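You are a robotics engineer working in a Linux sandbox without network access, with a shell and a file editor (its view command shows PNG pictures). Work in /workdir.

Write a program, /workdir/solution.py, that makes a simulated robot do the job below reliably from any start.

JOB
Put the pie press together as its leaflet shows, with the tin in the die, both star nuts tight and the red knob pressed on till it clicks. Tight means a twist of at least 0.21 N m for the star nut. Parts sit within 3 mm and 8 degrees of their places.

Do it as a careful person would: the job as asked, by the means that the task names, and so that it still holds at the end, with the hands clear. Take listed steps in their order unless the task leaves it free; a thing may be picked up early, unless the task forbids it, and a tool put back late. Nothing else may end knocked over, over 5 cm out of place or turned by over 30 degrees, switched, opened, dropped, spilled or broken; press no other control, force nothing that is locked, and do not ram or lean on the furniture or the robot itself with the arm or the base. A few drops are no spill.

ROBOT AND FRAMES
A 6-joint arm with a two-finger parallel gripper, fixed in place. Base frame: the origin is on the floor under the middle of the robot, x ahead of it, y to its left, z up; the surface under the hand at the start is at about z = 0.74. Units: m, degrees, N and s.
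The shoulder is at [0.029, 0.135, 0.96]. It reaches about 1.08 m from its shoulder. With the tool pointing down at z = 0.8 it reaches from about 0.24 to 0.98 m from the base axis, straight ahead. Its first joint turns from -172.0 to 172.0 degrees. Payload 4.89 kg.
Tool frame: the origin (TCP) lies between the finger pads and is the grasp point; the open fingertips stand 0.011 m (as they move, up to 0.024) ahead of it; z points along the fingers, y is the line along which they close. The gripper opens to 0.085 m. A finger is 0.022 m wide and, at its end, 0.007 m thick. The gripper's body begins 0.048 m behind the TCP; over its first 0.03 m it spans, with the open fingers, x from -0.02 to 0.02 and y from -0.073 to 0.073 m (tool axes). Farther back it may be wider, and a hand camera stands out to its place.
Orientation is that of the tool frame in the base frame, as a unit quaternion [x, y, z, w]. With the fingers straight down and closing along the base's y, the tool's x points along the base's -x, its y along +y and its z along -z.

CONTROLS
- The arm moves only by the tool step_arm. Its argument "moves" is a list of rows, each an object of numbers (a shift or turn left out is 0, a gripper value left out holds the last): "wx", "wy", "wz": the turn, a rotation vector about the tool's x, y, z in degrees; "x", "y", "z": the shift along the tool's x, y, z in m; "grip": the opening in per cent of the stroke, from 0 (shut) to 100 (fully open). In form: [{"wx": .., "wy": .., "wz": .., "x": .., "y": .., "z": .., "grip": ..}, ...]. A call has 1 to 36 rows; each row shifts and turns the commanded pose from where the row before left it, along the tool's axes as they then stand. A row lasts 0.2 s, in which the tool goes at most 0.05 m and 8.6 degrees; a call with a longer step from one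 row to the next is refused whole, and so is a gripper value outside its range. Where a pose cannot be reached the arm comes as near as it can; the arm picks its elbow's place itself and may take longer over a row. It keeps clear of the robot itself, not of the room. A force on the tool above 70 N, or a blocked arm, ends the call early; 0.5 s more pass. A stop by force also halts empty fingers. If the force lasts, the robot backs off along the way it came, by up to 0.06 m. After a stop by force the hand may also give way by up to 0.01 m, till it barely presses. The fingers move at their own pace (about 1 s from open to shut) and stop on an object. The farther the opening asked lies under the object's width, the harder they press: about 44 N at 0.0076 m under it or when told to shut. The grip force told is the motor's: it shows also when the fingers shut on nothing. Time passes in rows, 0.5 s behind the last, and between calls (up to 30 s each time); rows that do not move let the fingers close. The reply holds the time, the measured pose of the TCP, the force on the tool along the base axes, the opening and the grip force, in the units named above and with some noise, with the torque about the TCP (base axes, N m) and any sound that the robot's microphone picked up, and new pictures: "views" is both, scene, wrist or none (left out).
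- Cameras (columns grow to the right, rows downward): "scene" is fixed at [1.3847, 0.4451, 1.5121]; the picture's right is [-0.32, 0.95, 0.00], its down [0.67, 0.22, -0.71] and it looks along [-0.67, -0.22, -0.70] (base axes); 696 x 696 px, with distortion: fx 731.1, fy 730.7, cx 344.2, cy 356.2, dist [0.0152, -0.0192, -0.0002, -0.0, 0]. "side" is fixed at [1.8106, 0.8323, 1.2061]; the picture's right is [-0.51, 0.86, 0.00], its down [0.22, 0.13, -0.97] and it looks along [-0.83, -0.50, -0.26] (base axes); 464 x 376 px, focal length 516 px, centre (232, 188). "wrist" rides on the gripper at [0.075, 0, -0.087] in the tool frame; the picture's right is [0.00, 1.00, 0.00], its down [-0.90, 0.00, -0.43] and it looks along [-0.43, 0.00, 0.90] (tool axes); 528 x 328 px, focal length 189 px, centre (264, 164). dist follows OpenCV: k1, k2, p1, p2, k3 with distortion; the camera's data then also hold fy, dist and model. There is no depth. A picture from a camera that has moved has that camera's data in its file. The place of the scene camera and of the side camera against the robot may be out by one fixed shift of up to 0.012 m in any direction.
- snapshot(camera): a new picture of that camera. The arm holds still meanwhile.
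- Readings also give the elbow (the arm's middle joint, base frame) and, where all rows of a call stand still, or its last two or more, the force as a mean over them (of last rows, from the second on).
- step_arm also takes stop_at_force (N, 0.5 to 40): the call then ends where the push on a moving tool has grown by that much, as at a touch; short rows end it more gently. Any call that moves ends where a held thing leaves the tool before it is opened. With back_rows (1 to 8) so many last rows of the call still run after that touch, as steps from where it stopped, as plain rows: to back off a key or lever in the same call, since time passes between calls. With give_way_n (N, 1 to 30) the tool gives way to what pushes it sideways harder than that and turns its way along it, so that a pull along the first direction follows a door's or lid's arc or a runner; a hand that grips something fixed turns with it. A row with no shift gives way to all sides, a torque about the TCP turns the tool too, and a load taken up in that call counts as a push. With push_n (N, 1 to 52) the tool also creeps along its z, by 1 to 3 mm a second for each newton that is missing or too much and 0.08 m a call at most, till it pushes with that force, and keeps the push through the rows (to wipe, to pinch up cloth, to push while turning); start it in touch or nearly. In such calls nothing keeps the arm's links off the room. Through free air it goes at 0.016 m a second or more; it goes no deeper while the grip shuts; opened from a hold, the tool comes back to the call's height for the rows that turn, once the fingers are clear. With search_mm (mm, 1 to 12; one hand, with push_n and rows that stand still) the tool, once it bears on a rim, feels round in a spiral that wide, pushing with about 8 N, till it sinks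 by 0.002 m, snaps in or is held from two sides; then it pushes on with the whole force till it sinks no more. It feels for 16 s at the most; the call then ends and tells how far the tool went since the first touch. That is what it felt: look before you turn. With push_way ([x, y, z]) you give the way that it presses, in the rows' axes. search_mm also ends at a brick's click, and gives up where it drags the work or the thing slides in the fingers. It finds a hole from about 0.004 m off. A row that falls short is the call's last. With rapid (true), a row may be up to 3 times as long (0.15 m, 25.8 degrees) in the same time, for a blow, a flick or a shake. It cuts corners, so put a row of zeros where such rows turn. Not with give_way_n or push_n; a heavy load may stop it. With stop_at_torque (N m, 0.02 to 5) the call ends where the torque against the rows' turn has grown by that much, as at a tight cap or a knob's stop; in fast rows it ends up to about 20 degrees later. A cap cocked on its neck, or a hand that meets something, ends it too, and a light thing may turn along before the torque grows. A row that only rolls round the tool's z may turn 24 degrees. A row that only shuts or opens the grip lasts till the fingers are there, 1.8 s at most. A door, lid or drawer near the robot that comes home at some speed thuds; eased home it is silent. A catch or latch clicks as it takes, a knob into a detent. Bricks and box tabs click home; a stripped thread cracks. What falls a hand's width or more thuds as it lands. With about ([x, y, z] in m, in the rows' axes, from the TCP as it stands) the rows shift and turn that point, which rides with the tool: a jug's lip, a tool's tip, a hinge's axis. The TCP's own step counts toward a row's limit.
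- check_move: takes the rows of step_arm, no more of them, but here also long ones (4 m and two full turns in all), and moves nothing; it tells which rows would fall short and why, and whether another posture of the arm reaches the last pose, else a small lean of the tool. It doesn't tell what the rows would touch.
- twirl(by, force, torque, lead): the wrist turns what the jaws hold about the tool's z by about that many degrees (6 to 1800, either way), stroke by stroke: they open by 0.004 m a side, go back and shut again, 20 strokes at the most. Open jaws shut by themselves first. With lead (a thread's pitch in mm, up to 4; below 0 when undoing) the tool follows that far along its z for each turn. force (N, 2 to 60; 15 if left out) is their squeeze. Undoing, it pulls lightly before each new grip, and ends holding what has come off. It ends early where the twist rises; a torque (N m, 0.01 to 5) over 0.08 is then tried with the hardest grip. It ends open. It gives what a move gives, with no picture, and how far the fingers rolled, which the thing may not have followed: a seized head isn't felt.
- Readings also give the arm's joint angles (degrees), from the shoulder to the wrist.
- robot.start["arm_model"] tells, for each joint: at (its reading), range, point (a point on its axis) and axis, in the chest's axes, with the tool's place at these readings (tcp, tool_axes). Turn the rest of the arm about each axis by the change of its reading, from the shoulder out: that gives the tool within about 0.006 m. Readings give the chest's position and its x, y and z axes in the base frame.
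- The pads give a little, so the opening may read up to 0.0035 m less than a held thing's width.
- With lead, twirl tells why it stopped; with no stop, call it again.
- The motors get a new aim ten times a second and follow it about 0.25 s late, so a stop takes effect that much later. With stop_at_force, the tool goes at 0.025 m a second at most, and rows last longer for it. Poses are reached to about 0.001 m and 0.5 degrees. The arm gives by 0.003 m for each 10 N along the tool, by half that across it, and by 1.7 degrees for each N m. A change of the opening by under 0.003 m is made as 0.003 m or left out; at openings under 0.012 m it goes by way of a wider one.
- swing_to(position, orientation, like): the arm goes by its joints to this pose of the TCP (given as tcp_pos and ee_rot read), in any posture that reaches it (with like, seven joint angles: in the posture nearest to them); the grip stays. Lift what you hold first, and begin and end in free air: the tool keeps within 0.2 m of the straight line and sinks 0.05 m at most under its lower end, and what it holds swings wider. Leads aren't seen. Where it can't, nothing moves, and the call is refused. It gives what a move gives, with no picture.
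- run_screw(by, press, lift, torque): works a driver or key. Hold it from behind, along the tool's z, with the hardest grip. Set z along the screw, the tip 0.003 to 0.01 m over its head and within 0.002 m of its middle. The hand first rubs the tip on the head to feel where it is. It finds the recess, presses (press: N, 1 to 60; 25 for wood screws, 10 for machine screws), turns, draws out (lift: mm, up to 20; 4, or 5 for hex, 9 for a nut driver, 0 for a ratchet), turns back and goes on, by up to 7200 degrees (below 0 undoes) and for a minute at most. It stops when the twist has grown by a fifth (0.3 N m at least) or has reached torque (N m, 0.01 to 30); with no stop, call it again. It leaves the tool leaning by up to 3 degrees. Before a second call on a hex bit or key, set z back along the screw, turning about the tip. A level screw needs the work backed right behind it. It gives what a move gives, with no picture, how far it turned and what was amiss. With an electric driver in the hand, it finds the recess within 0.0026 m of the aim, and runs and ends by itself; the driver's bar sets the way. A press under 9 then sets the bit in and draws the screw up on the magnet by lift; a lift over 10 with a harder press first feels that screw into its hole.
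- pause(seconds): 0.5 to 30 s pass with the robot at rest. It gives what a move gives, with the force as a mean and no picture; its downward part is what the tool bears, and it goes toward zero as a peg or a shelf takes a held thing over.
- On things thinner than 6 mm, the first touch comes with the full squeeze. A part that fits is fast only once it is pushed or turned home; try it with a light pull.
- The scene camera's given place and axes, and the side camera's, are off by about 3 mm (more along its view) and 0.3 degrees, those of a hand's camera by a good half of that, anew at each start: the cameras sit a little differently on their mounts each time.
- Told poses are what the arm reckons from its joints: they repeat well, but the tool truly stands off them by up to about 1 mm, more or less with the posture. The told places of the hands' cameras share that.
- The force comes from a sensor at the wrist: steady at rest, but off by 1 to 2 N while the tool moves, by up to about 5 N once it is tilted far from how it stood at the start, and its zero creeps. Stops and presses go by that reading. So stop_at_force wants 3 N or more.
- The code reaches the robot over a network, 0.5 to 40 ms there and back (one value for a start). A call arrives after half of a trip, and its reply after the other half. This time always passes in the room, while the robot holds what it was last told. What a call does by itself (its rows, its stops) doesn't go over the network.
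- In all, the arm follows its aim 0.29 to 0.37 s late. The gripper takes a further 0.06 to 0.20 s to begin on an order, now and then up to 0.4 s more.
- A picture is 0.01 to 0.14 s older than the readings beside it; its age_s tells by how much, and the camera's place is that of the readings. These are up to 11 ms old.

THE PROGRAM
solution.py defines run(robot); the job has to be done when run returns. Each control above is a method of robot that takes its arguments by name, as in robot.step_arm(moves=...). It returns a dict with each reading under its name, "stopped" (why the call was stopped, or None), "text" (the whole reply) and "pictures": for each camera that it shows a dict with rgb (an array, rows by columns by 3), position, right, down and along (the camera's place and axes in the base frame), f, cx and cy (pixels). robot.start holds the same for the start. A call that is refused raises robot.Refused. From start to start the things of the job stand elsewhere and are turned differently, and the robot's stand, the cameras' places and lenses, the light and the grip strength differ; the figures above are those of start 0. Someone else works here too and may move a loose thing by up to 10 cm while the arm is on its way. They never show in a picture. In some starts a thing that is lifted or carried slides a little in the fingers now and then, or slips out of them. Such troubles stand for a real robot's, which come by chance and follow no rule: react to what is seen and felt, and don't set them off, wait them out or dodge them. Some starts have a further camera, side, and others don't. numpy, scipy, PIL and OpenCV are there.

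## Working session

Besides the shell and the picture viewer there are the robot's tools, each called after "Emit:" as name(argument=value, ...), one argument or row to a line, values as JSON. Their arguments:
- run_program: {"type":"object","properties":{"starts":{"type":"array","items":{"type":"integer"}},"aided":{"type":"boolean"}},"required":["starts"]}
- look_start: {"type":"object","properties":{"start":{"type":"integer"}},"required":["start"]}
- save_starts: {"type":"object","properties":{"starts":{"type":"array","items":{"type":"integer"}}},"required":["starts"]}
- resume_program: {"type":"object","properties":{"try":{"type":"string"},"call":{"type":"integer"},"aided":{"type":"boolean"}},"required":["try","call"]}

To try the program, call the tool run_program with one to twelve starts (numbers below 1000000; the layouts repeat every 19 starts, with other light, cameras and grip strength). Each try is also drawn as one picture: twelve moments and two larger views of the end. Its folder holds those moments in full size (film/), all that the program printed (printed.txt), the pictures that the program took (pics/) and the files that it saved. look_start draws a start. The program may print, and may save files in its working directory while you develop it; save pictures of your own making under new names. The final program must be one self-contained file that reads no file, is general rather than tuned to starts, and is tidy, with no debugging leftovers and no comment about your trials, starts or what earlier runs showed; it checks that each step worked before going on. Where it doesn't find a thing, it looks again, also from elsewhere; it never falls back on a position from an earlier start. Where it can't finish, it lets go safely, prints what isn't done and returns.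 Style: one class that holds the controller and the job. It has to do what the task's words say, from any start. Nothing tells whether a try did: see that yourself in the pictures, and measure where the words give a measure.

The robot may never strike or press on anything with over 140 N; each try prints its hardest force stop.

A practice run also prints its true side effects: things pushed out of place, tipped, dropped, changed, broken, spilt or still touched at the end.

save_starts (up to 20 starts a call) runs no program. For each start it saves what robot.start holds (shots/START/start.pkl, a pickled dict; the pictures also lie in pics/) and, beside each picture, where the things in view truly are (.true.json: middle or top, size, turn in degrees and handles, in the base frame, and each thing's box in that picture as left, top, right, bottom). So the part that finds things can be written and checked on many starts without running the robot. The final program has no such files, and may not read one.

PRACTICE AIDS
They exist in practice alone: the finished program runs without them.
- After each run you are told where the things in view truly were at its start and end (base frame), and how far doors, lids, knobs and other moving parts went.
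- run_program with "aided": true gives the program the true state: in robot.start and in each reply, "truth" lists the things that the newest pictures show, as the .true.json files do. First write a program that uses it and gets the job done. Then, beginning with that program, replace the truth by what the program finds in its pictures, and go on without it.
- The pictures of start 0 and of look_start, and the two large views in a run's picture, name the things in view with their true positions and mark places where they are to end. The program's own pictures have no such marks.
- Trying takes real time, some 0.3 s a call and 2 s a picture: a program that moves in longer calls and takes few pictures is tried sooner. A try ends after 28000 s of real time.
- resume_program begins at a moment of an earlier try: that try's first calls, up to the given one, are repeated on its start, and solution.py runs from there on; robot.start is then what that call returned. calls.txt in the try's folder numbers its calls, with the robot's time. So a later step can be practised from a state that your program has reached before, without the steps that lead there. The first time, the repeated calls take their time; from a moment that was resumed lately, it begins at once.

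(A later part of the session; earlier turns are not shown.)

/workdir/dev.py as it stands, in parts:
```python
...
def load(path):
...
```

Emit:
run_program(
  starts=[78,79,80,81,82,83,84,85,86,87,88,89],
)

```text
start 78: the program ran to its end; ended at 720 s after 374 calls; force stops 0; side effects: none; picture: runs/026_start78/film.png
truly, at the start (base frame, m): pie press base middle [0.653, 0.114, 0.81], turned 180.0 degrees; bottom die middle [0.737, -0.032, 0.758], turned 15.0 degrees; party pie tin middle [0.846, 0.002, 0.751], turned -140.0 degrees; crimping plate middle [0.863, 0.196, 0.756], turned 170.0 degrees; top punch middle [0.624, -0.021, 0.802], turned -107.0 degrees; crosshead middle [0.495, 0.312, 0.748], turned -178.0 degrees; guide bush middle [0.687, 0.231, 0.751], turned -96.0 degrees; stop collar middle [0.532, -0.069, 0.746], turned -51.0 degrees; spacer sleeve middle [0.832, 0.111, 0.761], turned -140.0 degrees; spacer sleeve middle [0.928, 0.114, 0.761], turned -154.0 degrees; star nut middle [0.481, 0.008, 0.748], turned -56.0 degrees; star nut middle [0.454, 0.156, 0.748], turned 51.0 degrees; palm knob middle [0.588, 0.233, 0.757], turned 102.0 degrees
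truly, at the end (base frame, m): pie press base middle [0.653, 0.114, 0.81], turned 180.0 degrees; bottom die middle [0.653, 0.114, 0.777], turned -1.0 degrees; party pie tin middle [0.653, 0.114, 0.784], turned -124.0 degrees; crimping plate middle [0.653, 0.114, 0.799], turned 179.0 degrees; top punch middle [0.653, 0.114, 0.837], turned -92.0 degrees; crosshead middle [0.653, 0.114, 0.854], turned 180.0 degrees; guide bush middle [0.653, 0.114, 0.861], turned -110.0 degrees; stop collar middle [0.653, 0.114, 0.878], turned -6.0 degrees; spacer sleeve middle [0.725, 0.113, 0.824], turned -108.0 degrees; spacer sleeve middle [0.581, 0.115, 0.824], turned -154.0 degrees; star nut middle [0.725, 0.114, 0.87], turned -42.0 degrees; star nut middle [0.581, 0.115, 0.87], turned 163.0 degrees; palm knob middle [0.653, 0.114, 0.904], turned 87.0 degrees; plate rest middle [0.863, 0.196, 0.746], turned 170.0 degrees; pie press leaflet middle [0.629, -0.207, 0.873], turned -178.0 degrees
truly, parts that move: white pastry box lid flap turns from 90 (shut) to 0 (open) degrees: 0 at the start, 0 to 0 on the way, 0 at the end; white pastry box left lid wing turns from 90 (shut) to 0 (open) degrees: 0 at the start, 0 to 0 on the way, 0 at the end; white pastry box lid turns from 90 (shut) to 0 (open) degrees: 0 at the start, 0 to 0 on the way, 0 at the end; white pastry box right lid wing turns from 90 (shut) to 0 (open) degrees: 0 at the start, 0 to 0 on the way, 0 at the end
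The pie press is put together: both nuts bore 0.36 N m or more, and the knob clicked.

start 79: the program ran to its end; ended at 858 s after 410 calls; force stops 0; side effects: none; picture: runs/026_start79/film.png
truly, at the start (base frame, m): pie press base middle [0.696, 0.067, 0.81], turned -13.0 degrees; bottom die middle [0.906, 0.098, 0.758], turned 95.0 degrees; party pie tin middle [0.944, 0.184, 0.751], turned -45.0 degrees; crimping plate middle [0.807, 0.338, 0.756], turned -168.0 degrees; top punch middle [0.457, -0.065, 0.802], turned -74.0 degrees; crosshead middle [0.576, 0.314, 0.748], turned -169.0 degrees; guide bush middle [0.449, 0.369, 0.751], turned -10.0 degrees; stop collar middle [0.454, 0.259, 0.746], turned 115.0 degrees; spacer sleeve middle [0.859, 0.209, 0.761], turned 140.0 degrees; spacer sleeve middle [0.978, 0.059, 0.761], turned -62.0 degrees; star nut middle [0.525, 0.094, 0.748], turned 64.0 degrees; star nut middle [0.648, 0.21, 0.748], turned -133.0 degrees; palm knob middle [0.537, 0.183, 0.757], turned -163.0 degrees
truly, at the end (base frame, m): pie press base middle [0.696, 0.067, 0.81], turned -13.0 degrees; bottom die middle [0.696, 0.067, 0.777], turned 128.0 degrees; party pie tin middle [0.696, 0.067, 0.784], turned -58.0 degrees; crimping plate middle [0.696, 0.067, 0.799], turned 167.0 degrees; top punch middle [0.697, 0.067, 0.837], turned -58.0 degrees; crosshead middle [0.696, 0.067, 0.854], turned 167.0 degrees; guide bush middle [0.697, 0.067, 0.861], turned -69.0 degrees; stop collar middle [0.697, 0.067, 0.878], turned -48.0 degrees; spacer sleeve middle [0.626, 0.084, 0.824], turned 145.0 degrees; spacer sleeve middle [0.766, 0.05, 0.824], turned -76.0 degrees; star nut middle [0.766, 0.05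, 0.87], turned 25.0 degrees; star nut middle [0.626, 0.083, 0.87], turned 178.0 degrees; palm knob middle [0.697, 0.067, 0.904], turned -177.0 degrees; pie press leaflet middle [0.739, -0.141, 0.873], turned 178.0 degrees; plate rest middle [0.807, 0.338, 0.746], turned -168.0 degrees
truly, parts that move: white pastry box lid flap turns from 90 (shut) to 0 (open) degrees: 0 at the start, 0 to 0 on the way, 0 at the end; white pastry box left lid wing turns from 90 (shut) to 0 (open) degrees: 0 at the start, 0 to 0 on the way, 0 at the end; white pastry box lid turns from 90 (shut) to 0 (open) degrees: 0 at the start, 0 to 0 on the way, 0 at the end; white pastry box right lid wing turns from 90 (shut) to 0 (open) degrees: 0 at the start, 0 to 0 on the way, 0 at the end
The pie press is put together: both nuts bore 0.37 N m or more, and the knob clicked.

start 80: the program ran to its end; ended at 734 s after 374 calls; force stops 0; side effects: none; picture: runs/026_start80/film.png
truly, at the start (base frame, m): pie press base middle [0.607, 0.157, 0.81], turned -171.0 degrees; bottom die middle [0.782, 0.173, 0.758], turned -31.0 degrees; party pie tin middle [0.871, -0.011, 0.751], turned 43.0 degrees; crimping plate middle [0.758, 0.323, 0.756], turned -180.0 degrees; top punch middle [0.435, 0.078, 0.802], turned 61.0 degrees; crosshead middle [0.466, 0.341, 0.748], turned -178.0 degrees; guide bush middle [0.441, 0.257, 0.751], turned -31.0 degrees; stop collar middle [0.514, 0.277, 0.746], turned -86.0 degrees; spacer sleeve middle [0.792, -0.018, 0.761], turned -17.0 degrees; spacer sleeve middle [0.701, 0.012, 0.761], turned -85.0 degrees; star nut middle [0.598, 0.293, 0.748], turned 42.0 degrees; star nut middle [0.593, 0.035, 0.748], turned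 69.0 degrees; palm knob middle [0.52, 0.013, 0.757], turned -179.0 degrees; plate rest middle [0.758, 0.323, 0.746], turned -180.0 degrees
truly, at the end (base frame, m): pie press base middle [0.607, 0.157, 0.81], turned -171.0 degrees; bottom die middle [0.607, 0.157, 0.777], turned -37.0 degrees; party pie tin middle [0.607, 0.157, 0.784], turned 65.0 degrees; crimping plate middle [0.607, 0.157, 0.799], turned -171.0 degrees; top punch middle [0.608, 0.157, 0.837], turned 85.0 degrees; crosshead middle [0.607, 0.156, 0.854], turned -171.0 degrees; guide bush middle [0.607, 0.157, 0.861], turned -126.0 degrees; stop collar middle [0.607, 0.157, 0.878], turned -93.0 degrees; spacer sleeve middle [0.678, 0.168, 0.824], turned 8.0 degrees; spacer sleeve middle [0.536, 0.145, 0.824], turned -76.0 degrees; star nut middle [0.678, 0.168, 0.87], turned 11.0 degrees; star nut middle [0.536, 0.145, 0.87], turned 33.0 degrees; palm knob middle [0.608, 0.157, 0.904], turned -155.0 degrees; plate rest middle [0.758, 0.323, 0.746], turned -180.0 degrees; pie press leaflet middle [0.56, -0.158, 0.873], turned 179.0 degrees; white pastry box lid flap middle [0.912, 0.235, 0.741], turned to 0.0 degrees (shut 90.0, open 0.0)
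truly, parts that move: white pastry box lid flap turns from 90 (shut) to 0 (open) degrees: 0 at the start, 0 to 0 on the way, 0 at the end; white pastry box lid turns from 90 (shut) to 0 (open) degrees: 0 at the start, 0 to 0 on the way, 0 at the end; white pastry box left lid wing turns from 90 (shut) to 0 (open) degrees: 0 at the start, 0 to 0 on the way, 0 at the end; white pastry box right lid wing turns from 90 (shut) to 0 (open) degrees: 0 at the start, 0 to 0 on the way, 0 at the end
The pie press is put together: both nuts bore 0.36 N m or more, and the knob clicked.

start 81: the program ran to its end; ended at 1089 s after 506 calls; force stops 0; side effects: none; picture: runs/026_start81/film.png
truly, at the start (base frame, m): pie press base middle [0.7, 0.156, 0.81], turned 178.0 degrees; bottom die middle [0.977, -0.04, 0.758], turned 63.0 degrees; party pie tin middle [0.874, -0.014, 0.751], turned 19.0 degrees; crimping plate middle [0.814, 0.275, 0.756], turned -172.0 degrees; top punch middle [0.502, 0.143, 0.802], turned 174.0 degrees; crosshead middle [0.597, 0.275, 0.748], turned -15.0 degrees; guide bush middle [0.52, -0.002, 0.751], turned 163.0 degrees; stop collar middle [0.561, 0.097, 0.746], turned 15.0 degrees; spacer sleeve middle [0.919, 0.2, 0.761], turned 8.0 degrees; spacer sleeve middle [0.879, 0.151, 0.761], turned -159.0 degrees; star nut middle [0.468, -0.052, 0.748], turned -85.0 degrees; star nut middle [0.424, 0.039, 0.748], turned 38.0 degrees; palm knob middle [0.752, 0.061, 0.757], turned 6.0 degrees
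truly, at the end (base frame, m): pie press base middle [0.699, 0.156, 0.81], turned 178.0 degrees; bottom die middle [0.7, 0.156, 0.777], turned 106.0 degrees; party pie tin middle [0.7, 0.156, 0.784], turned 34.0 degrees; crimping plate middle [0.699, 0.156, 0.799], turned 178.0 degrees; top punch middle [0.7, 0.155, 0.837], turned 172.0 degrees; crosshead middle [0.7, 0.156, 0.854], turned -2.0 degrees; guide bush middle [0.7, 0.156, 0.861], turned 175.0 degrees; stop collar middle [0.701, 0.156, 0.878], turned -16.0 degrees; spacer sleeve middle [0.771, 0.153, 0.824], turned 4.0 degrees; spacer sleeve middle [0.628, 0.158, 0.824], turned 178.0 degrees; star nut middle [0.627, 0.158, 0.87], turned -118.0 degrees; star nut middle [0.771, 0.153, 0.87], turned 23.0 degrees; palm knob middle [0.7, 0.155, 0.904], turned 22.0 degrees; plate rest middle [0.815, 0.275, 0.746], turned -172.0 degrees; pie press leaflet middle [0.741, -0.192, 0.873], turned 180.0 degrees; white pastry box lid flap middle [1.012, 0.185, 0.741], turned to 0.0 degrees (shut 90.0, open 0.0)
truly, parts that move: white pastry box lid flap turns from 90 (shut) to 0 (open) degrees: 0 at the start, 0 to 0 on the way, 0 at the end; white pastry box lid turns from 90 (shut) to 0 (open) degrees: 0 at the start, 0 to 0 on the way, 0 at the end; white pastry box left lid wing turns from 90 (shut) to 0 (open) degrees: 0 at the start, 0 to 0 on the way, 0 at the end; white pastry box right lid wing turns from 90 (shut) to 0 (open) degrees: 0 at the start, 0 to 0 on the way, 0 at the end
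The pie press is put together: both nuts bore 0.35 N m or more, and the knob clicked.

start 82: the program ran to its end; ended at 749 s after 391 calls; force stops 0; side effects: none; picture: runs/026_start82/film.png
truly, at the start (base frame, m): pie press base middle [0.683, 0.186, 0.81], turned -175.0 degrees; bottom die middle [0.867, 0.218, 0.758], turned -177.0 degrees; party pie tin middle [0.846, 0.056, 0.751], turned 66.0 degrees; crimping plate middle [0.795, 0.33, 0.756], turned -165.0 degrees; top punch middle [0.464, 0.187, 0.802], turned -25.0 degrees; crosshead middle [0.511, 0.33, 0.748], turned 174.0 degrees; guide bush middle [0.539, 0.215, 0.751], turned 148.0 degrees; stop collar middle [0.56, 0.393, 0.746], turned 75.0 degrees; spacer sleeve middle [0.882, 0.157, 0.761], turned -5.0 degrees; spacer sleeve middle [0.588, 0.08, 0.761], turned -83.0 degrees; star nut middle [0.448, 0.094, 0.748], turned -124.0 degrees; star nut middle [0.742, 0.036, 0.748], turned 134.0 degrees; palm knob middle [0.971, 0.039, 0.757], turned -159.0 degrees; pie press leaflet middle [0.666, -0.12, 0.873], turned -178.0 degrees
truly, at the end (base frame, m): pie press base middle [0.683, 0.186, 0.81], turned -175.0 degrees; bottom die middle [0.683, 0.186, 0.777], turned -97.0 degrees; party pie tin middle [0.683, 0.186, 0.784], turned 70.0 degrees; crimping plate middle [0.683, 0.186, 0.799], turned -175.0 degrees; top punch middle [0.684, 0.187, 0.837], turned -20.0 degrees; crosshead middle [0.683, 0.186, 0.854], turned -175.0 degrees; guide bush middle [0.683, 0.186, 0.861], turned -101.0 degrees; stop collar middle [0.683, 0.186, 0.878], turned 83.0 degrees; spacer sleeve middle [0.612, 0.18, 0.824], turned 2.0 degrees; spacer sleeve middle [0.754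, 0.191, 0.824], turned -78.0 degrees; star nut middle [0.611, 0.18, 0.87], turned -137.0 degrees; star nut middle [0.755, 0.192, 0.87], turned 106.0 degrees; palm knob middle [0.684, 0.186, 0.904], turned -140.0 degrees; plate rest middle [0.795, 0.33, 0.746], turned -165.0 degrees; pie press leaflet middle [0.666, -0.12, 0.873], turned -178.0 degrees; white pastry box lid flap middle [1.012, 0.235, 0.741], turned to 0.0 degrees (shut 90.0, open 0.0)
truly, parts that move: white pastry box lid flap turns from 90 (shut) to 0 (open) degrees: 0 at the start, 0 to 0 on the way, 0 at the end; white pastry box lid turns from 90 (shut) to 0 (open) degrees: 0 at the start, 0 to 0 on the way, 0 at the end; white pastry box left lid wing turns from 90 (shut) to 0 (open) degrees: 0 at the start, 0 to 0 on the way, 0 at the end; white pastry box right lid wing turns from 90 (shut) to 0 (open) degrees: 0 at the start, 0 to 0 on the way, 0 at the end
The pie press is put together: both nuts bore 0.46 N m or more, and the knob clicked.

start 83: the program ran to its end; ended at 840 s after 408 calls; force stops 0; side effects: none; picture: runs/026_start83/film.png
truly, at the start (base frame, m): pie press base middle [0.477, -0.617, 0.81], turned -11.0 degrees; bottom die middle [0.615, -0.756, 0.758], turned -154.0 degrees; party pie tin middle [0.654, -0.659, 0.751], turned 73.0 degrees; crimping plate middle [0.668, -0.467, 0.756], turned 167.0 degrees; top punch middle [0.255, -0.78, 0.802], turned -13.0 degrees; crosshead middle [0.307, -0.471, 0.748], turned -179.0 degrees; guide bush middle [0.277, -0.538, 0.751], turned 146.0 degrees; stop collar middle [0.528, -0.478, 0.746], turned 179.0 degrees; spacer sleeve middle [0.812, -0.713, 0.761], turned -17.0 degrees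; spacer sleeve middle [0.704, -0.57, 0.761], turned -97.0 degrees; star nut middle [0.326, -0.747, 0.748], turned 61.0 degrees; star nut middle [0.529, -0.765, 0.748], turned -55.0 degrees; palm knob middle [0.256, -0.684, 0.757], turned 63.0 degrees
truly, at the end (base frame, m): pie press base middle [0.477, -0.617, 0.81], turned -11.0 degrees; bottom die middle [0.477, -0.617, 0.777], turned -150.0 degrees; party pie tin middle [0.478, -0.618, 0.784], turned 75.0 degrees; crimping plate middle [0.477, -0.617, 0.799], turned 169.0 degrees; top punch middle [0.477, -0.617, 0.837], turned 6.0 degrees; crosshead middle [0.476, -0.617, 0.854], turned 169.0 degrees; guide bush middle [0.477, -0.617, 0.861], turned -154.0 degrees; stop collar middle [0.477, -0.618, 0.878], turned 124.0 degrees; spacer sleeve middle [0.406, -0.603, 0.824], turned -20.0 degrees; spacer sleeve middle [0.547, -0.631, 0.824], turned 20.0 degrees; star nut middle [0.547, -0.631, 0.87], turned 51.0 degrees; star nut middle [0.406, -0.604, 0.87], turned -102.0 degrees; palm knob middle [0.477, -0.617, 0.904], turned 82.0 degrees; plate rest middle [0.668, -0.467, 0.746], turned 167.0 degrees; pie press leaflet middle [0.546, -0.955, 0.873], turned -177.0 degrees
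truly, parts that move: white pastry box lid flap turns from 90 (shut) to 0 (open) degrees: 0 at the start, 0 to 0 on the way, 0 at the end; white pastry box left lid wing turns from 90 (shut) to 0 (open) degrees: 0 at the start, 0 to 0 on the way, 0 at the end; white pastry box right lid wing turns from 90 (shut) to 0 (open) degrees: 0 at the start, 0 to 0 on the way, 0 at the end; white pastry box lid turns from 90 (shut) to 0 (open) degrees: 0 at the start, 0 to 0 on the way, 0 at the end
The pie press is put together: both nuts bore 0.36 N m or more, and the knob clicked.

start 84: the program ran to its end; ended at 1010 s after 486 calls; force stops 0; side effects: none; picture: runs/026_start84/film.png
truly, at the start (base frame, m): pie press base middle [0.713, 0.184, 0.81], turned -177.0 degrees; bottom die middle [0.999, 0.014, 0.758], turned 155.0 degrees; party pie tin middle [0.885, 0.218, 0.751], turned -158.0 degrees; crimping plate middle [0.796, 0.346, 0.756], turned -169.0 degrees; top punch middle [0.703, 0.022, 0.802], turned 3.0 degrees; crosshead middle [0.544, 0.374, 0.748], turned 171.0 degrees; guide bush middle [0.464, 0.089, 0.751], turned -57.0 degrees; stop collar middle [0.558, 0.195, 0.746], turned 84.0 degrees; spacer sleeve middle [0.559, 0.079, 0.761], turned 46.0 degrees; spacer sleeve middle [0.787, 0.068, 0.761], turned 135.0 degrees; star nut middle [0.439, 0.289, 0.748], turned -87.0 degrees; star nut middle [0.552, 0.012, 0.748], turned 146.0 degrees; palm knob middle [0.726, 0.085, 0.757], turned -73.0 degrees
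truly, at the end (base frame, m): pie press base middle [0.713, 0.184, 0.81], turned -177.0 degrees; bottom die middle [0.714, 0.184, 0.777], turned -128.0 degrees; party pie tin middle [0.714, 0.184, 0.784], turned -143.0 degrees; crimping plate middle [0.713, 0.184, 0.799], turned -177.0 degrees; top punch middle [0.714, 0.184, 0.837], turned 20.0 degrees; crosshead middle [0.714, 0.184, 0.854], turned -177.0 degrees; guide bush middle [0.714, 0.184, 0.861], turned 3.0 degrees; stop collar middle [0.714, 0.184, 0.878], turned -6.0 degrees; spacer sleeve middle [0.642, 0.18, 0.824], turned 47.0 degrees; spacer sleeve middle [0.785, 0.187, 0.824], turned 138.0 degrees; star nut middle [0.785, 0.187, 0.87], turned 71.0 degrees; star nut middle [0.641, 0.181, 0.87], turned -165.0 degrees; palm knob middle [0.714, 0.184, 0.904], turned -115.0 degrees; plate rest middle [0.796, 0.346, 0.746], turned -169.0 degrees; pie press leaflet middle [0.653, -0.141, 0.873], turned -175.0 degrees; white pastry box lid flap middle [1.012, 0.235, 0.741], turned to 0.0 degrees (shut 90.0, open 0.0)
truly, parts that move: white pastry box lid flap turns from 90 (shut) to 0 (open) degrees: 0 at the start, 0 to 0 on the way, 0 at the end; white pastry box lid turns from 90 (shut) to 0 (open) degrees: 0 at the start, 0 to 0 on the way, 0 at the end; white pastry box left lid wing turns from 90 (shut) to 0 (open) degrees: 0 at the start, 0 to 0 on the way, 0 at the end; white pastry box right lid wing turns from 90 (shut) to 0 (open) degrees: 0 at the start, 0 to 0 on the way, 0 at the end
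The pie press is put together: both nuts bore 0.37 N m or more, and the knob clicked.

start 85: the program ran to its end; ended at 831 s after 384 calls; force stops 0; side effects: none; picture: runs/026_start85/film.png
truly, at the start (base frame, m): pie press base middle [0.63, 0.075, 0.81], turned 180.0 degrees; bottom die middle [0.797, 0.017, 0.758], turned 149.0 degrees; party pie tin middle [0.904, -0.012, 0.751], turned 155.0 degrees; crimping plate middle [0.768, 0.244, 0.756], turned 176.0 degrees; top punch middle [0.484, 0.15, 0.802], turned -177.0 degrees; crosshead middle [0.509, 0.245, 0.748], turned 179.0 degrees; guide bush middle [0.563, 0.295, 0.751], turned 179.0 degrees; stop collar middle [0.523, -0.03, 0.746], turned -112.0 degrees; spacer sleeve middle [0.783, 0.096, 0.761], turned 57.0 degrees; spacer sleeve middle [0.905, 0.072, 0.761], turned 37.0 degrees; star nut middle [0.457, -0.034, 0.748], turned -103.0 degrees; star nut middle [0.387, -0.094, 0.748], turned -95.0 degrees; palm knob middle [0.566, 0.172, 0.757], turned 129.0 degrees; pie press leaflet middle [0.609, -0.233, 0.873], turned 178.0 degrees
truly, at the end (base frame, m): pie press base middle [0.63, 0.075, 0.81], turned -180.0 degrees; bottom die middle [0.63, 0.075, 0.777], turned 104.0 degrees; party pie tin middle [0.63, 0.074, 0.784], turned 154.0 degrees; crimping plate middle [0.63, 0.075, 0.799], turned -180.0 degrees; top punch middle [0.63, 0.075, 0.837], turned -178.0 degrees; crosshead middle [0.631, 0.075, 0.854], turned -180.0 degrees; guide bush middle [0.631, 0.075, 0.861], turned -1.0 degrees; stop collar middle [0.631, 0.075, 0.878], turned -97.0 degrees; spacer sleeve middle [0.558, 0.075, 0.824], turned 72.0 degrees; spacer sleeve middle [0.702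, 0.075, 0.824], turned 38.0 degrees; star nut middle [0.558, 0.075, 0.87], turned -123.0 degrees; star nut middle [0.702, 0.075, 0.87], turned -84.0 degrees; palm knob middle [0.63, 0.075, 0.904], turned -156.0 degrees; plate rest middle [0.768, 0.244, 0.746], turned 176.0 degrees; pie press leaflet middle [0.609, -0.233, 0.873], turned 178.0 degrees
truly, parts that move: white pastry box lid flap turns from 90 (shut) to 0 (open) degrees: 0 at the start, 0 to 0 on the way, 0 at the end; white pastry box lid turns from 90 (shut) to 0 (open) degrees: 0 at the start, 0 to 0 on the way, 0 at the end; white pastry box left lid wing turns from 90 (shut) to 0 (open) degrees: 0 at the start, 0 to 0 on the way, 0 at the end; white pastry box right lid wing turns from 90 (shut) to 0 (open) degrees: 0 at the start, 0 to 0 on the way, 0 at the end
The pie press is put together: both nuts bore 0.37 N m or more, and the knob clicked.

start 86: the program ran to its end; ended at 706 s after 373 calls; force stops 0; side effects: none; picture: runs/026_start86/film.png
truly, at the start (base frame, m): pie press base middle [0.73, 0.175, 0.81], turned 180.0 degrees; bottom die middle [0.881, 0.23, 0.758], turned 2.0 degrees; party pie tin middle [1.004, 0.12, 0.751], turned -64.0 degrees; crimping plate middle [0.842, 0.343, 0.756], turned -165.0 degrees; top punch middle [0.648, 0.083, 0.802], turned 77.0 degrees; crosshead middle [0.573, 0.36, 0.748], turned 174.0 degrees; guide bush middle [0.574, 0.045, 0.751], turned 40.0 degrees; stop collar middle [0.499, 0.187, 0.746], turned -101.0 degrees; spacer sleeve middle [0.897, 0.133, 0.761], turned 141.0 degrees; spacer sleeve middle [0.673, 0.299, 0.761], turned 72.0 degrees; star nut middle [0.597, 0.171, 0.748], turned 88.0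 degrees; star nut middle [0.715, 0.076, 0.748], turned 111.0 degrees; palm knob middle [0.587, 0.261, 0.757], turned -43.0 degrees
truly, at the end (base frame, m): pie press base middle [0.73, 0.175, 0.81], turned 180.0 degrees; bottom die middle [0.731, 0.175, 0.777], turned 47.0 degrees; party pie tin middle [0.731, 0.175, 0.784], turned -64.0 degrees; crimping plate middle [0.73, 0.175, 0.799], turned -180.0 degrees; top punch middle [0.731, 0.175, 0.837], turned 77.0 degrees; crosshead middle [0.73, 0.175, 0.854], turned 180.0 degrees; guide bush middle [0.731, 0.175, 0.861], turned 56.0 degrees; stop collar middle [0.731, 0.175, 0.878], turned 170.0 degrees; spacer sleeve middle [0.802, 0.175, 0.824], turned 142.0 degrees; spacer sleeve middle [0.658, 0.175, 0.824], turned 72.0 degrees; star nut middle [0.658, 0.175, 0.87], turned 45.0 degrees; star nut middle [0.802, 0.175, 0.87], turned 36.0 degrees; palm knob middle [0.731, 0.175, 0.904], turned -57.0 degrees; plate rest middle [0.842, 0.343, 0.746], turned -165.0 degrees; pie press leaflet middle [0.695, -0.127, 0.873], turned 180.0 degrees; white pastry box lid flap middle [1.062, 0.235, 0.741], turned to 0.0 degrees (shut 90.0, open 0.0)
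truly, parts that move: white pastry box lid flap turns from 90 (shut) to 0 (open) degrees: 0 at the start, 0 to 0 on the way, 0 at the end; white pastry box lid turns from 90 (shut) to 0 (open) degrees: 0 at the start, 0 to 0 on the way, 0 at the end; white pastry box left lid wing turns from 90 (shut) to 0 (open) degrees: 0 at the start, 0 to 0 on the way, 0 at the end; white pastry box right lid wing turns from 90 (shut) to 0 (open) degrees: 0 at the start, 0 to 0 on the way, 0 at the end
The pie press is put together: both nuts bore 0.36 N m or more, and the knob clicked.

start 87: the program ran to its end; ended at 724 s after 373 calls; force stops 0; side effects: none; picture: runs/026_start87/film.png
truly, at the start (base frame, m): pie press base middle [0.682, 0.175, 0.81], turned -169.0 degrees; bottom die middle [0.959, 0.031, 0.758], turned 110.0 degrees; party pie tin middle [0.898, 0.217, 0.751], turned -82.0 degrees; crimping plate middle [0.803, 0.318, 0.756], turned -175.0 degrees; top punch middle [0.562, 0.014, 0.802], turned 53.0 degrees; crosshead middle [0.589, 0.316, 0.748], turned 176.0 degrees; guide bush middle [0.53, 0.252, 0.751], turned -48.0 degrees; stop collar middle [0.502, 0.096, 0.746], turned 106.0 degrees; spacer sleeve middle [0.911, 0.126, 0.761], turned 34.0 degrees; spacer sleeve middle [0.836, 0.157, 0.761], turned 36.0 degrees; star nut middle [0.453, 0.261, 0.748], turned 57.0 degrees; star nut middle [0.632, 0.037, 0.748], turned -69.0 degrees; palm knob middle [0.706, 0.031, 0.757], turned -15.0 degrees; pie press leaflet middle [0.661, -0.163, 0.873], turned 180.0 degrees
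truly, at the end (base frame, m): pie press base middle [0.682, 0.175, 0.81], turned -169.0 degrees; bottom die middle [0.683, 0.174, 0.777], turned 76.0 degrees; party pie tin middle [0.683, 0.174, 0.784], turned -69.0 degrees; crimping plate middle [0.683, 0.175, 0.799], turned -169.0 degrees; top punch middle [0.683, 0.175, 0.837], turned 78.0 degrees; crosshead middle [0.683, 0.175, 0.854], turned -169.0 degrees; guide bush middle [0.683, 0.175, 0.861], turned -53.0 degrees; stop collar middle [0.683, 0.175, 0.878], turned 147.0 degrees; spacer sleeve middle [0.753, 0.188, 0.824], turned 46.0 degrees; spacer sleeve middle [0.612, 0.161, 0.824], turned 19.0 degrees; star nut middle [0.612, 0.161, 0.87], turned -128.0 degrees; star nut middle [0.753, 0.189, 0.87], turned -74.0 degrees; palm knob middle [0.683, 0.175, 0.904], turned 10.0 degrees; plate rest middle [0.803, 0.318, 0.746], turned -175.0 degrees; pie press leaflet middle [0.661, -0.163, 0.873], turned 180.0 degrees; white pastry box lid flap middle [1.012, 0.235, 0.741], turned to 0.0 degrees (shut 90.0, open 0.0)
truly, parts that move: white pastry box lid flap turns from 90 (shut) to 0 (open) degrees: 0 at the start, 0 to 0 on the way, 0 at the end; white pastry box lid turns from 90 (shut) to 0 (open) degrees: 0 at the start, 0 to 0 on the way, 0 at the end; white pastry box left lid wing turns from 90 (shut) to 0 (open) degrees: 0 at the start, 0 to 0 on the way, 0 at the end; white pastry box right lid wing turns from 90 (shut) to 0 (open) degrees: 0 at the start, 0 to 0 on the way, 0 at the end
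The pie press is put together: both nuts bore 0.35 N m or more, and the knob clicked.

start 88: the program ran to its end; ended at 802 s after 391 calls; force stops 0; side effects: none; picture: runs/026_start88/film.png
truly, at the start (base frame, m): pie press base middle [0.64, -0.173, 0.81], turned -135.0 degrees; bottom die middle [0.73, -0.002, 0.758], turned -70.0 degrees; party pie tin middle [0.883, -0.092, 0.751], turned 63.0 degrees; crimping plate middle [0.651, 0.069, 0.756], turned -124.0 degrees; top punch middle [0.652, -0.327, 0.802], turned -71.0 degrees; crosshead middle [0.435, -0.135, 0.748], turned -147.0 degrees; guide bush middle [0.533, -0.288, 0.751], turned -80.0 degrees; stop collar middle [0.692, -0.254, 0.746], turned 104.0 degrees; spacer sleeve middle [0.782, -0.202, 0.761], turned -137.0 degrees; spacer sleeve middle [0.837, -0.13, 0.761], turned 47.0 degrees; star nut middle [0.47, -0.256, 0.748], turned -17.0 degrees; star nut middle [0.52, -0.154, 0.748], turned 1.0 degrees; palm knob middle [0.776, -0.092, 0.757], turned 14.0 degrees
truly, at the end (base frame, m): pie press base middle [0.64, -0.173, 0.81], turned -135.0 degrees; bottom die middle [0.64, -0.174, 0.777], turned -56.0 degrees; party pie tin middle [0.64, -0.174, 0.784], turned 46.0 degrees; crimping plate middle [0.641, -0.173, 0.799], turned -135.0 degrees; top punch middle [0.64, -0.174, 0.837], turned -56.0 degrees; crosshead middle [0.64, -0.174, 0.854], turned -135.0 degrees; guide bush middle [0.64, -0.174, 0.861], turned -36.0 degrees; stop collar middle [0.64, -0.174, 0.878], turned -61.0 degrees; spacer sleeve middle [0.59, -0.224, 0.824], turned -136.0 degrees; spacer sleeve middle [0.691, -0.122, 0.824], turned 65.0 degrees; star nut middle [0.589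, -0.224, 0.87], turned -60.0 degrees; star nut middle [0.691, -0.122, 0.87], turned -42.0 degrees; palm knob middle [0.64, -0.174, 0.904], turned 13.0 degrees; plate rest middle [0.651, 0.069, 0.746], turned -124.0 degrees; pie press leaflet middle [0.838, -0.435, 0.873], turned -138.0 degrees
truly, parts that move: white pastry box lid flap turns from 90 (shut) to 0 (open) degrees: 0 at the start, 0 to 0 on the way, 0 at the end; white pastry box left lid wing turns from 90 (shut) to 0 (open) degrees: 0 at the start, 0 to 0 on the way, 0 at the end; white pastry box lid turns from 90 (shut) to 0 (open) degrees: 0 at the start, 0 to 0 on the way, 0 at the end; white pastry box right lid wing turns from 90 (shut) to 0 (open) degrees: 0 at the start, 0 to 0 on the way, 0 at the end
The pie press is put together: both nuts bore 0.36 N m or more, and the knob clicked.

start 89: the program ran to its end; ended at 768 s after 383 calls; force stops 0; side effects: none; picture: runs/026_start89/film.png
truly, at the start (base frame, m): pie press base middle [0.68, 0.125, 0.81], turned 180.0 degrees; bottom die middle [0.835, 0.145, 0.758], turned -130.0 degrees; party pie tin middle [0.747, 0.002, 0.751], turned 96.0 degrees; crimping plate middle [0.805, 0.303, 0.756], turned 173.0 degrees; top punch middle [0.516, 0.17, 0.802], turned 112.0 degrees; crosshead middle [0.593, 0.301, 0.748], turned -180.0 degrees; guide bush middle [0.509, -0.04, 0.751], turned 180.0 degrees; stop collar middle [0.517, 0.046, 0.746], turned -33.0 degrees; spacer sleeve middle [0.861, 0.064, 0.761], turned 154.0 degrees; spacer sleeve middle [0.793, 0.227, 0.761], turned -86.0 degrees; star nut middle [0.605, 0.225, 0.748], turned 128.0 degrees; star nut middle [0.44, 0.115, 0.748], turned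 -154.0 degrees; palm knob middle [0.622, 0.002, 0.757], turned 160.0 degrees
truly, at the end (base frame, m): pie press base middle [0.68, 0.125, 0.81], turned -180.0 degrees; bottom die middle [0.679, 0.125, 0.777], turned -146.0 degrees; party pie tin middle [0.679, 0.124, 0.784], turned 105.0 degrees; crimping plate middle [0.68, 0.125, 0.799], turned -180.0 degrees; top punch middle [0.681, 0.125, 0.837], turned 113.0 degrees; crosshead middle [0.681, 0.125, 0.854], turned -180.0 degrees; guide bush middle [0.681, 0.125, 0.861], turned -166.0 degrees; stop collar middle [0.681, 0.125, 0.878], turned -79.0 degrees; spacer sleeve middle [0.752, 0.125, 0.824], turned 153.0 degrees; spacer sleeve middle [0.608, 0.124, 0.824], turned -116.0 degrees; star nut middle [0.752, 0.125, 0.87], turned 70.0 degrees; star nut middle [0.608, 0.125, 0.87], turned -46.0 degrees; palm knob middle [0.681, 0.125, 0.904], turned 175.0 degrees; plate rest middle [0.805, 0.303, 0.746], turned 173.0 degrees; pie press leaflet middle [0.79, -0.194, 0.873], turned -177.0 degrees; white pastry box lid flap middle [1.012, 0.185, 0.741], turned to 0.0 degrees (shut 90.0, open 0.0)
truly, parts that move: white pastry box lid flap turns from 90 (shut) to 0 (open) degrees: 0 at the start, 0 to 0 on the way, 0 at the end; white pastry box lid turns from 90 (shut) to 0 (open) degrees: 0 at the start, 0 to 0 on the way, 0 at the end; white pastry box left lid wing turns from 90 (shut) to 0 (open) degrees: 0 at the start, 0 to 0 on the way, 0 at the end; white pastry box right lid wing turns from 90 (shut) to 0 (open) degrees: 0 at the start, 0 to 0 on the way, 0 at the end
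The pie press is put together: both nuts bore 0.36 N m or more, and the knob clicked.
```

```bash
cd /workdir; ls runs/026_start81 runs/026_start81/film | head -40; for s in 78 79 80 81 82 83 84 85 86 87 88 89; do echo $s $(grep -ci "left the tool\|held thing" runs/026_start$s/calls.txt) $(grep -ci "thud" runs/026_start$s/calls.txt) $(wc -l < runs/026_start$s/calls.txt); done; head -5 runs/026_start81/calls.txt | cut -c1-250
```

```text
runs/026_start81:
calls.txt
film
film.png
pics
printed.txt
solution.py

runs/026_start81/film:
00_0s.png
01_47s.png
02_82s.png
03_128s.png
04_185s.png
05_262s.png
06_326s.png
07_462s.png
08_643s.png
09_836s.png
10_931s.png
11_1089s.png
78 0 0 374
79 0 0 410
80 0 0 374
81 0 0 506
82 0 0 391
83 0 0 408
84 0 0 486
85 0 0 384
86 0 0 373
87 0 0 373
88 0 0 391
89 0 0 383
1 3.3 s step_arm
2 4.1 s step_arm
3 6.4 s step_arm
4 7.2 s step_arm
5 9.4 s step_arm
```

View /workdir/runs/026_start81/film.png

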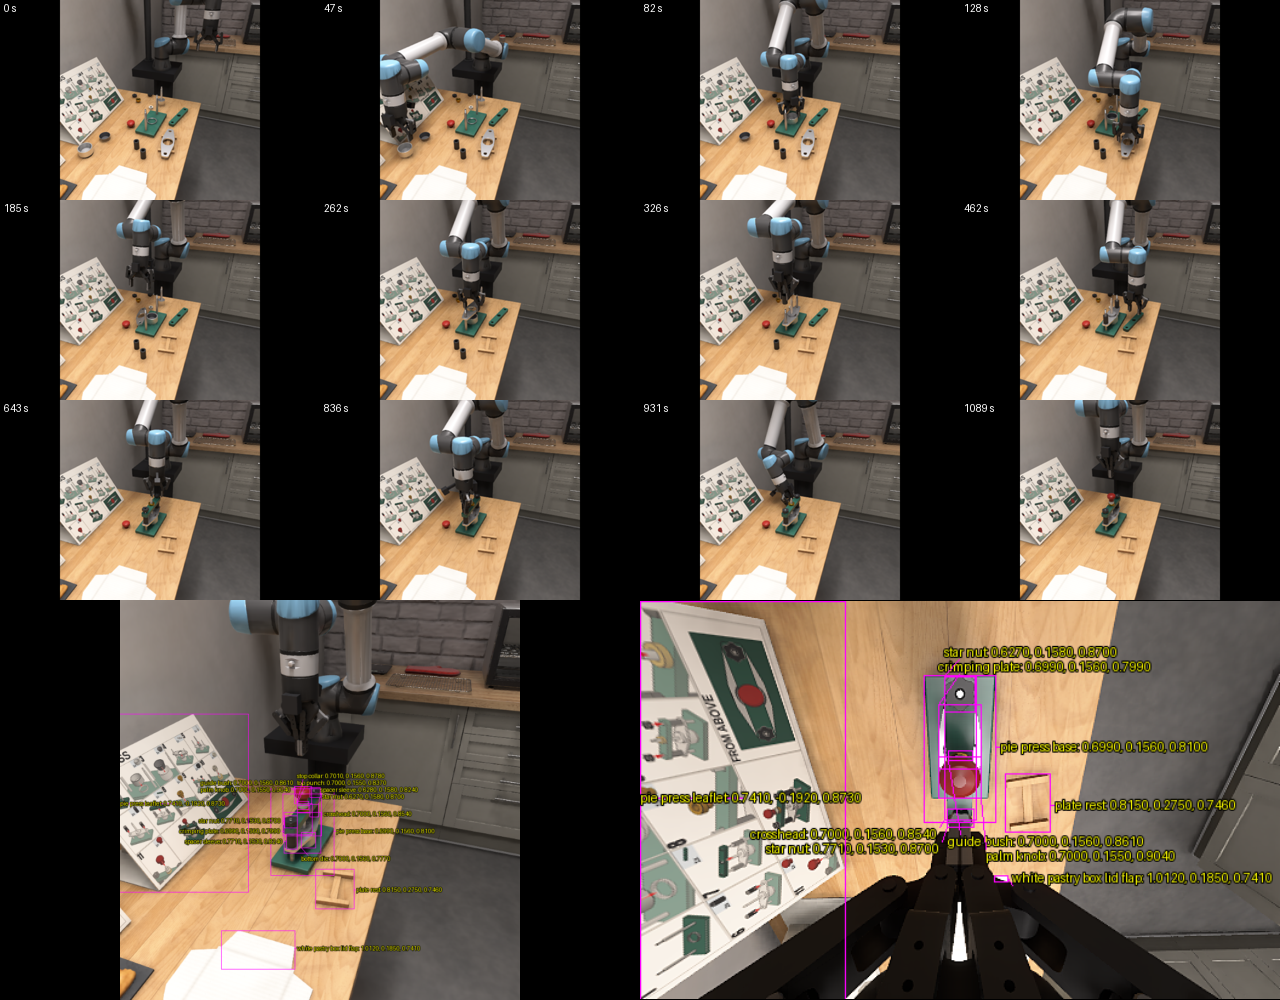

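```bash
cd /workdir && ls runs/026_start81/pics | head -8; cat runs/026_start81/pics/$(ls runs/026_start81/pics | grep json | sed -n 20p) | head -c 700; echo; for s in 78 79 80 81 82 83 84 85 86 87 88 89; do echo $s $(ls runs/026_start$s/pics | grep -c wrist.png); done
```

```text
000_scene.json
000_scene.png
000_side.json
000_side.png
000_wrist.json
000_wrist.png
002_wrist.json
002_wrist.png
{"position": [0.801, 0.0042, 0.8637], "right": [0.2581, 0.9662, -0.0041], "down": [0.8738, -0.2316, 0.4278], "along": [0.4124, -0.1139, -0.9039], "f": 189.3, "cx": 264.0, "cy": 164.0, "age_s": 0.019}
78 77
79 99
80 77
81 135
82 83
83 97
84 121
85 86
86 77
87 77
88 85
89 82
```

```bash
cd /workdir && cat > t33.py <<'EOF'
import sys, json, glob, os, numpy as np
from PIL import Image, ImageDraw
run=sys.argv[1]; a,b=int(sys.argv[2]),int(sys.argv[3])
fs=sorted(glob.glob(f'runs/{run}/pics/*_wrist.png'))[a:b]
W,H=212,132; n=8
sheet=Image.new('RGB',(W*n,H*((len(fs)+n-1)//n)))
for i,f in enumerate(fs):
    im=Image.open(f).convert('RGB').resize((W,H),Image.LANCZOS); ImageDraw.Draw(im).text((2,2),f'{a+i}:{os.path.basename(f)[:3]}',fill=(255,0,255))
    sheet.paste(im,(W*(i%n),H*(i//n)))
sheet.save('v/sheet.png')
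EOF
cat > t34.py <<'EOF'
import sys, json, glob, numpy as np
for s in sys.argv[1:]:
    fs=sorted(glob.glob(f'runs/{s}/pics/*_wrist.json')); D=[json.load(open(f)) for f in fs]
    out=[]
    for i in range(10,len(D)-2):
        z=[D[i+k]['position'][2] for k in range(3)]
        r=[np.degrees(np.arctan2(D[i+k]['right'][1],D[i+k]['right'][0])) for k in range(3)]
        d=[abs((r[k+1]-r[k]+180)%360-180) for k in range(2)]
        if min(d)>100 and max(d)<140 and max(z)-min(z)<0.05: out.append(f'{i}(z{z[0]:.2f})')
    print(s,len(D),' '.join(out))
EOF
python3 t34.py 026_start{78,79,80,81,82,83,84,85,86,87,88,89}
```

```text
026_start78 77 
026_start79 99 14(z0.92) 15(z0.92) 30(z1.03) 33(z1.01) 34(z1.01) 39(z1.03) 40(z1.01)
026_start80 77 
026_start81 135 25(z0.95) 28(z1.03) 31(z1.01) 34(z1.06) 37(z0.99) 59(z0.90) 69(z1.03) 70(z1.01) 107(z1.06) 110(z0.99) 117(z0.89) 118(z0.89) 127(z0.90) 128(z0.90)
026_start82 83 70(z0.91) 71(z0.89)
026_start83 97 35(z0.97) 43(z0.97) 47(z0.90) 50(z1.06) 53(z0.99)
026_start84 121 23(z1.03) 26(z1.01) 27(z1.01) 32(z1.03) 33(z1.01) 76(z0.89) 79(z1.06) 82(z0.99) 83(z0.99) 89(z0.89) 90(z0.89) 96(z0.89) 97(z0.89)
026_start85 86 10(z1.03) 13(z0.99) 14(z0.99) 17(z0.91)
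026_start86 77 
026_start87 77 
026_start88 85 11(z0.90) 15(z0.90) 16(z0.90)
026_start89 82 37(z0.90)
```

```bash
cd /workdir && python3 t33.py 026_start81 18 74 && cp v/sheet.png v/s81.png && python3 t33.py 026_start84 15 47 && cp v/sheet.png v/s84.png
```

```text
(no output)
```

View /workdir/v/s81.png

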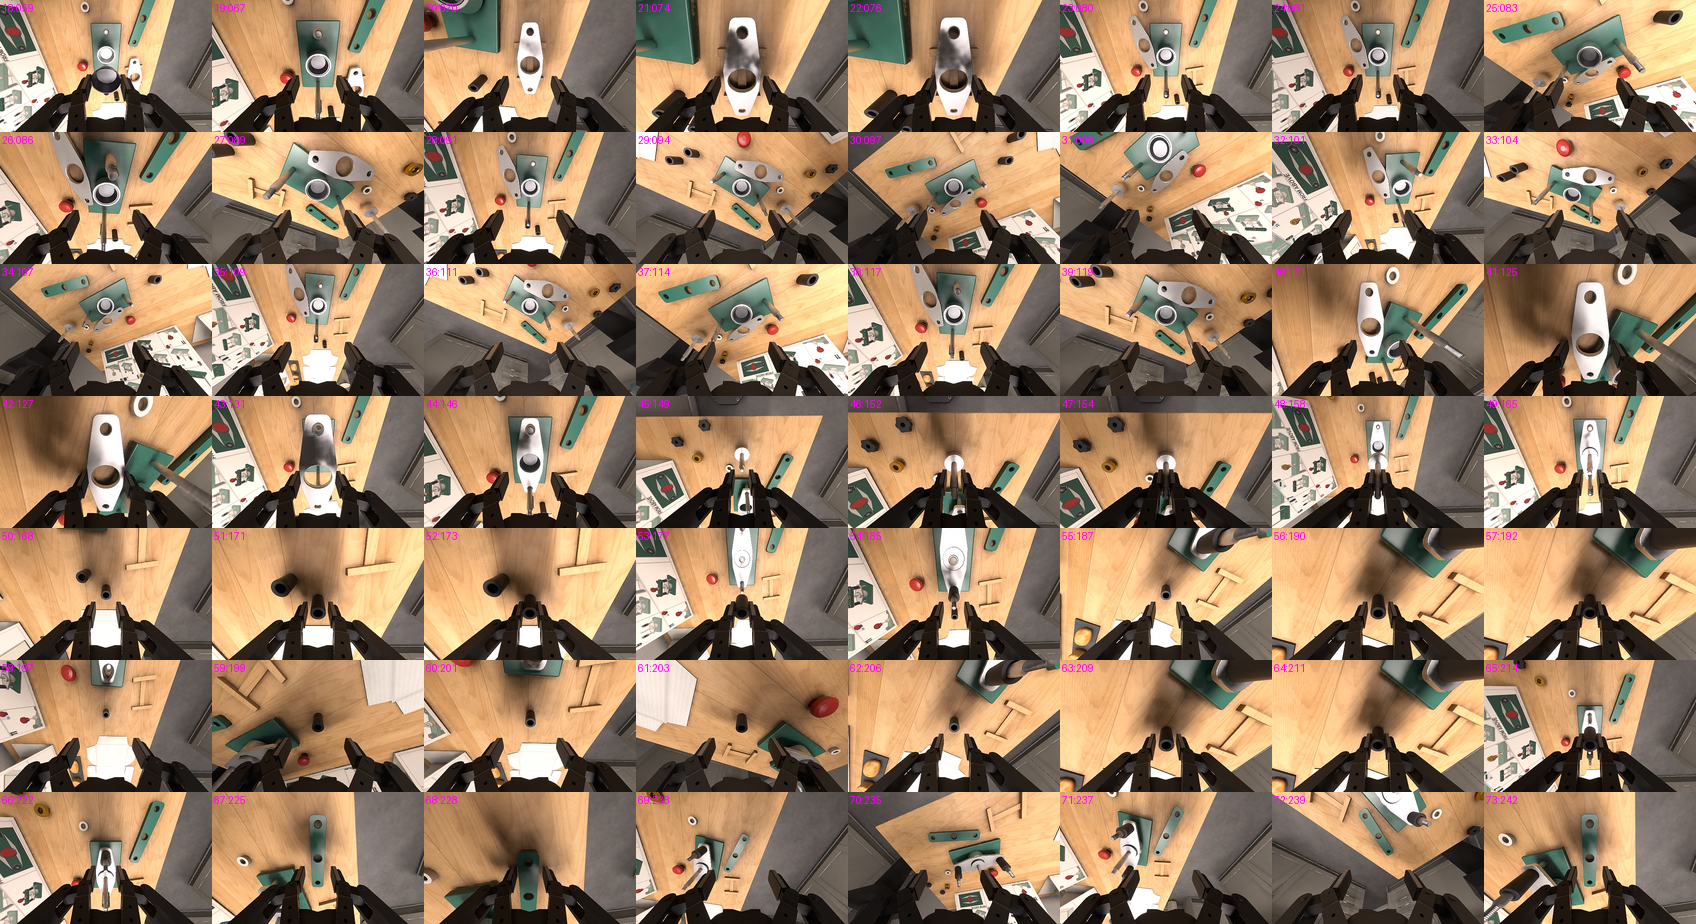

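View /workdir/v/s84.png

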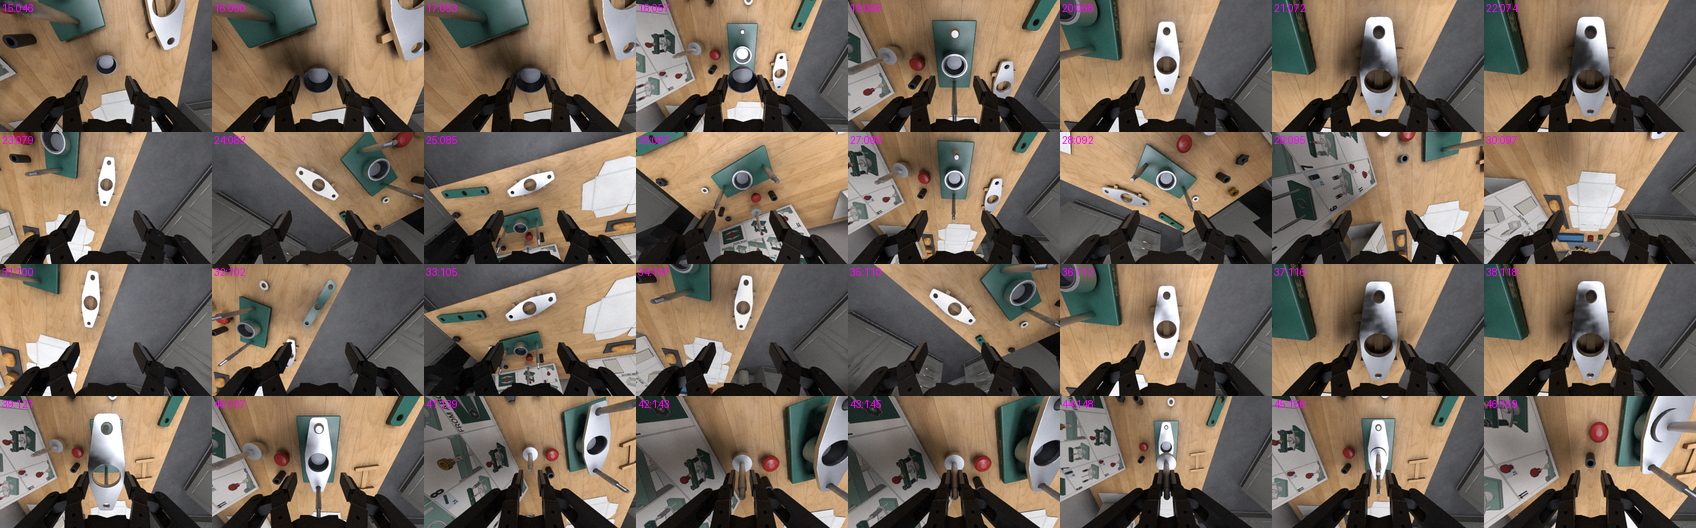

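```bash
cd /workdir && cat > t35.py <<'EOF'
import sys, glob, os
from PIL import Image, ImageDraw
specs=[('79',10),('79',26),('82',65),('83',31),('83',39),('85',6),('88',8),('89',32),('81',102),('81',112),('81',122),('84',71),('84',84),('84',92)]
W,H=212,132; n=8
for part,sp in enumerate((specs[:7],specs[7:])):
    sheet=Image.new('RGB',(W*n,H*len(sp)))
    for r,(s,a) in enumerate(sp):
        for i,f in enumerate(sorted(glob.glob(f'runs/026_start{s}/pics/*_wrist.png'))[a:a+n]):
            im=Image.open(f).convert('RGB').resize((W,H),Image.LANCZOS); ImageDraw.Draw(im).text((2,2),f'{s}/{a+i}',fill=(255,0,255))
            sheet.paste(im,(W*i,H*r))
    sheet.save(f'v/sh{part}.png')
EOF
python3 t35.py
```

```text
(no output)
```

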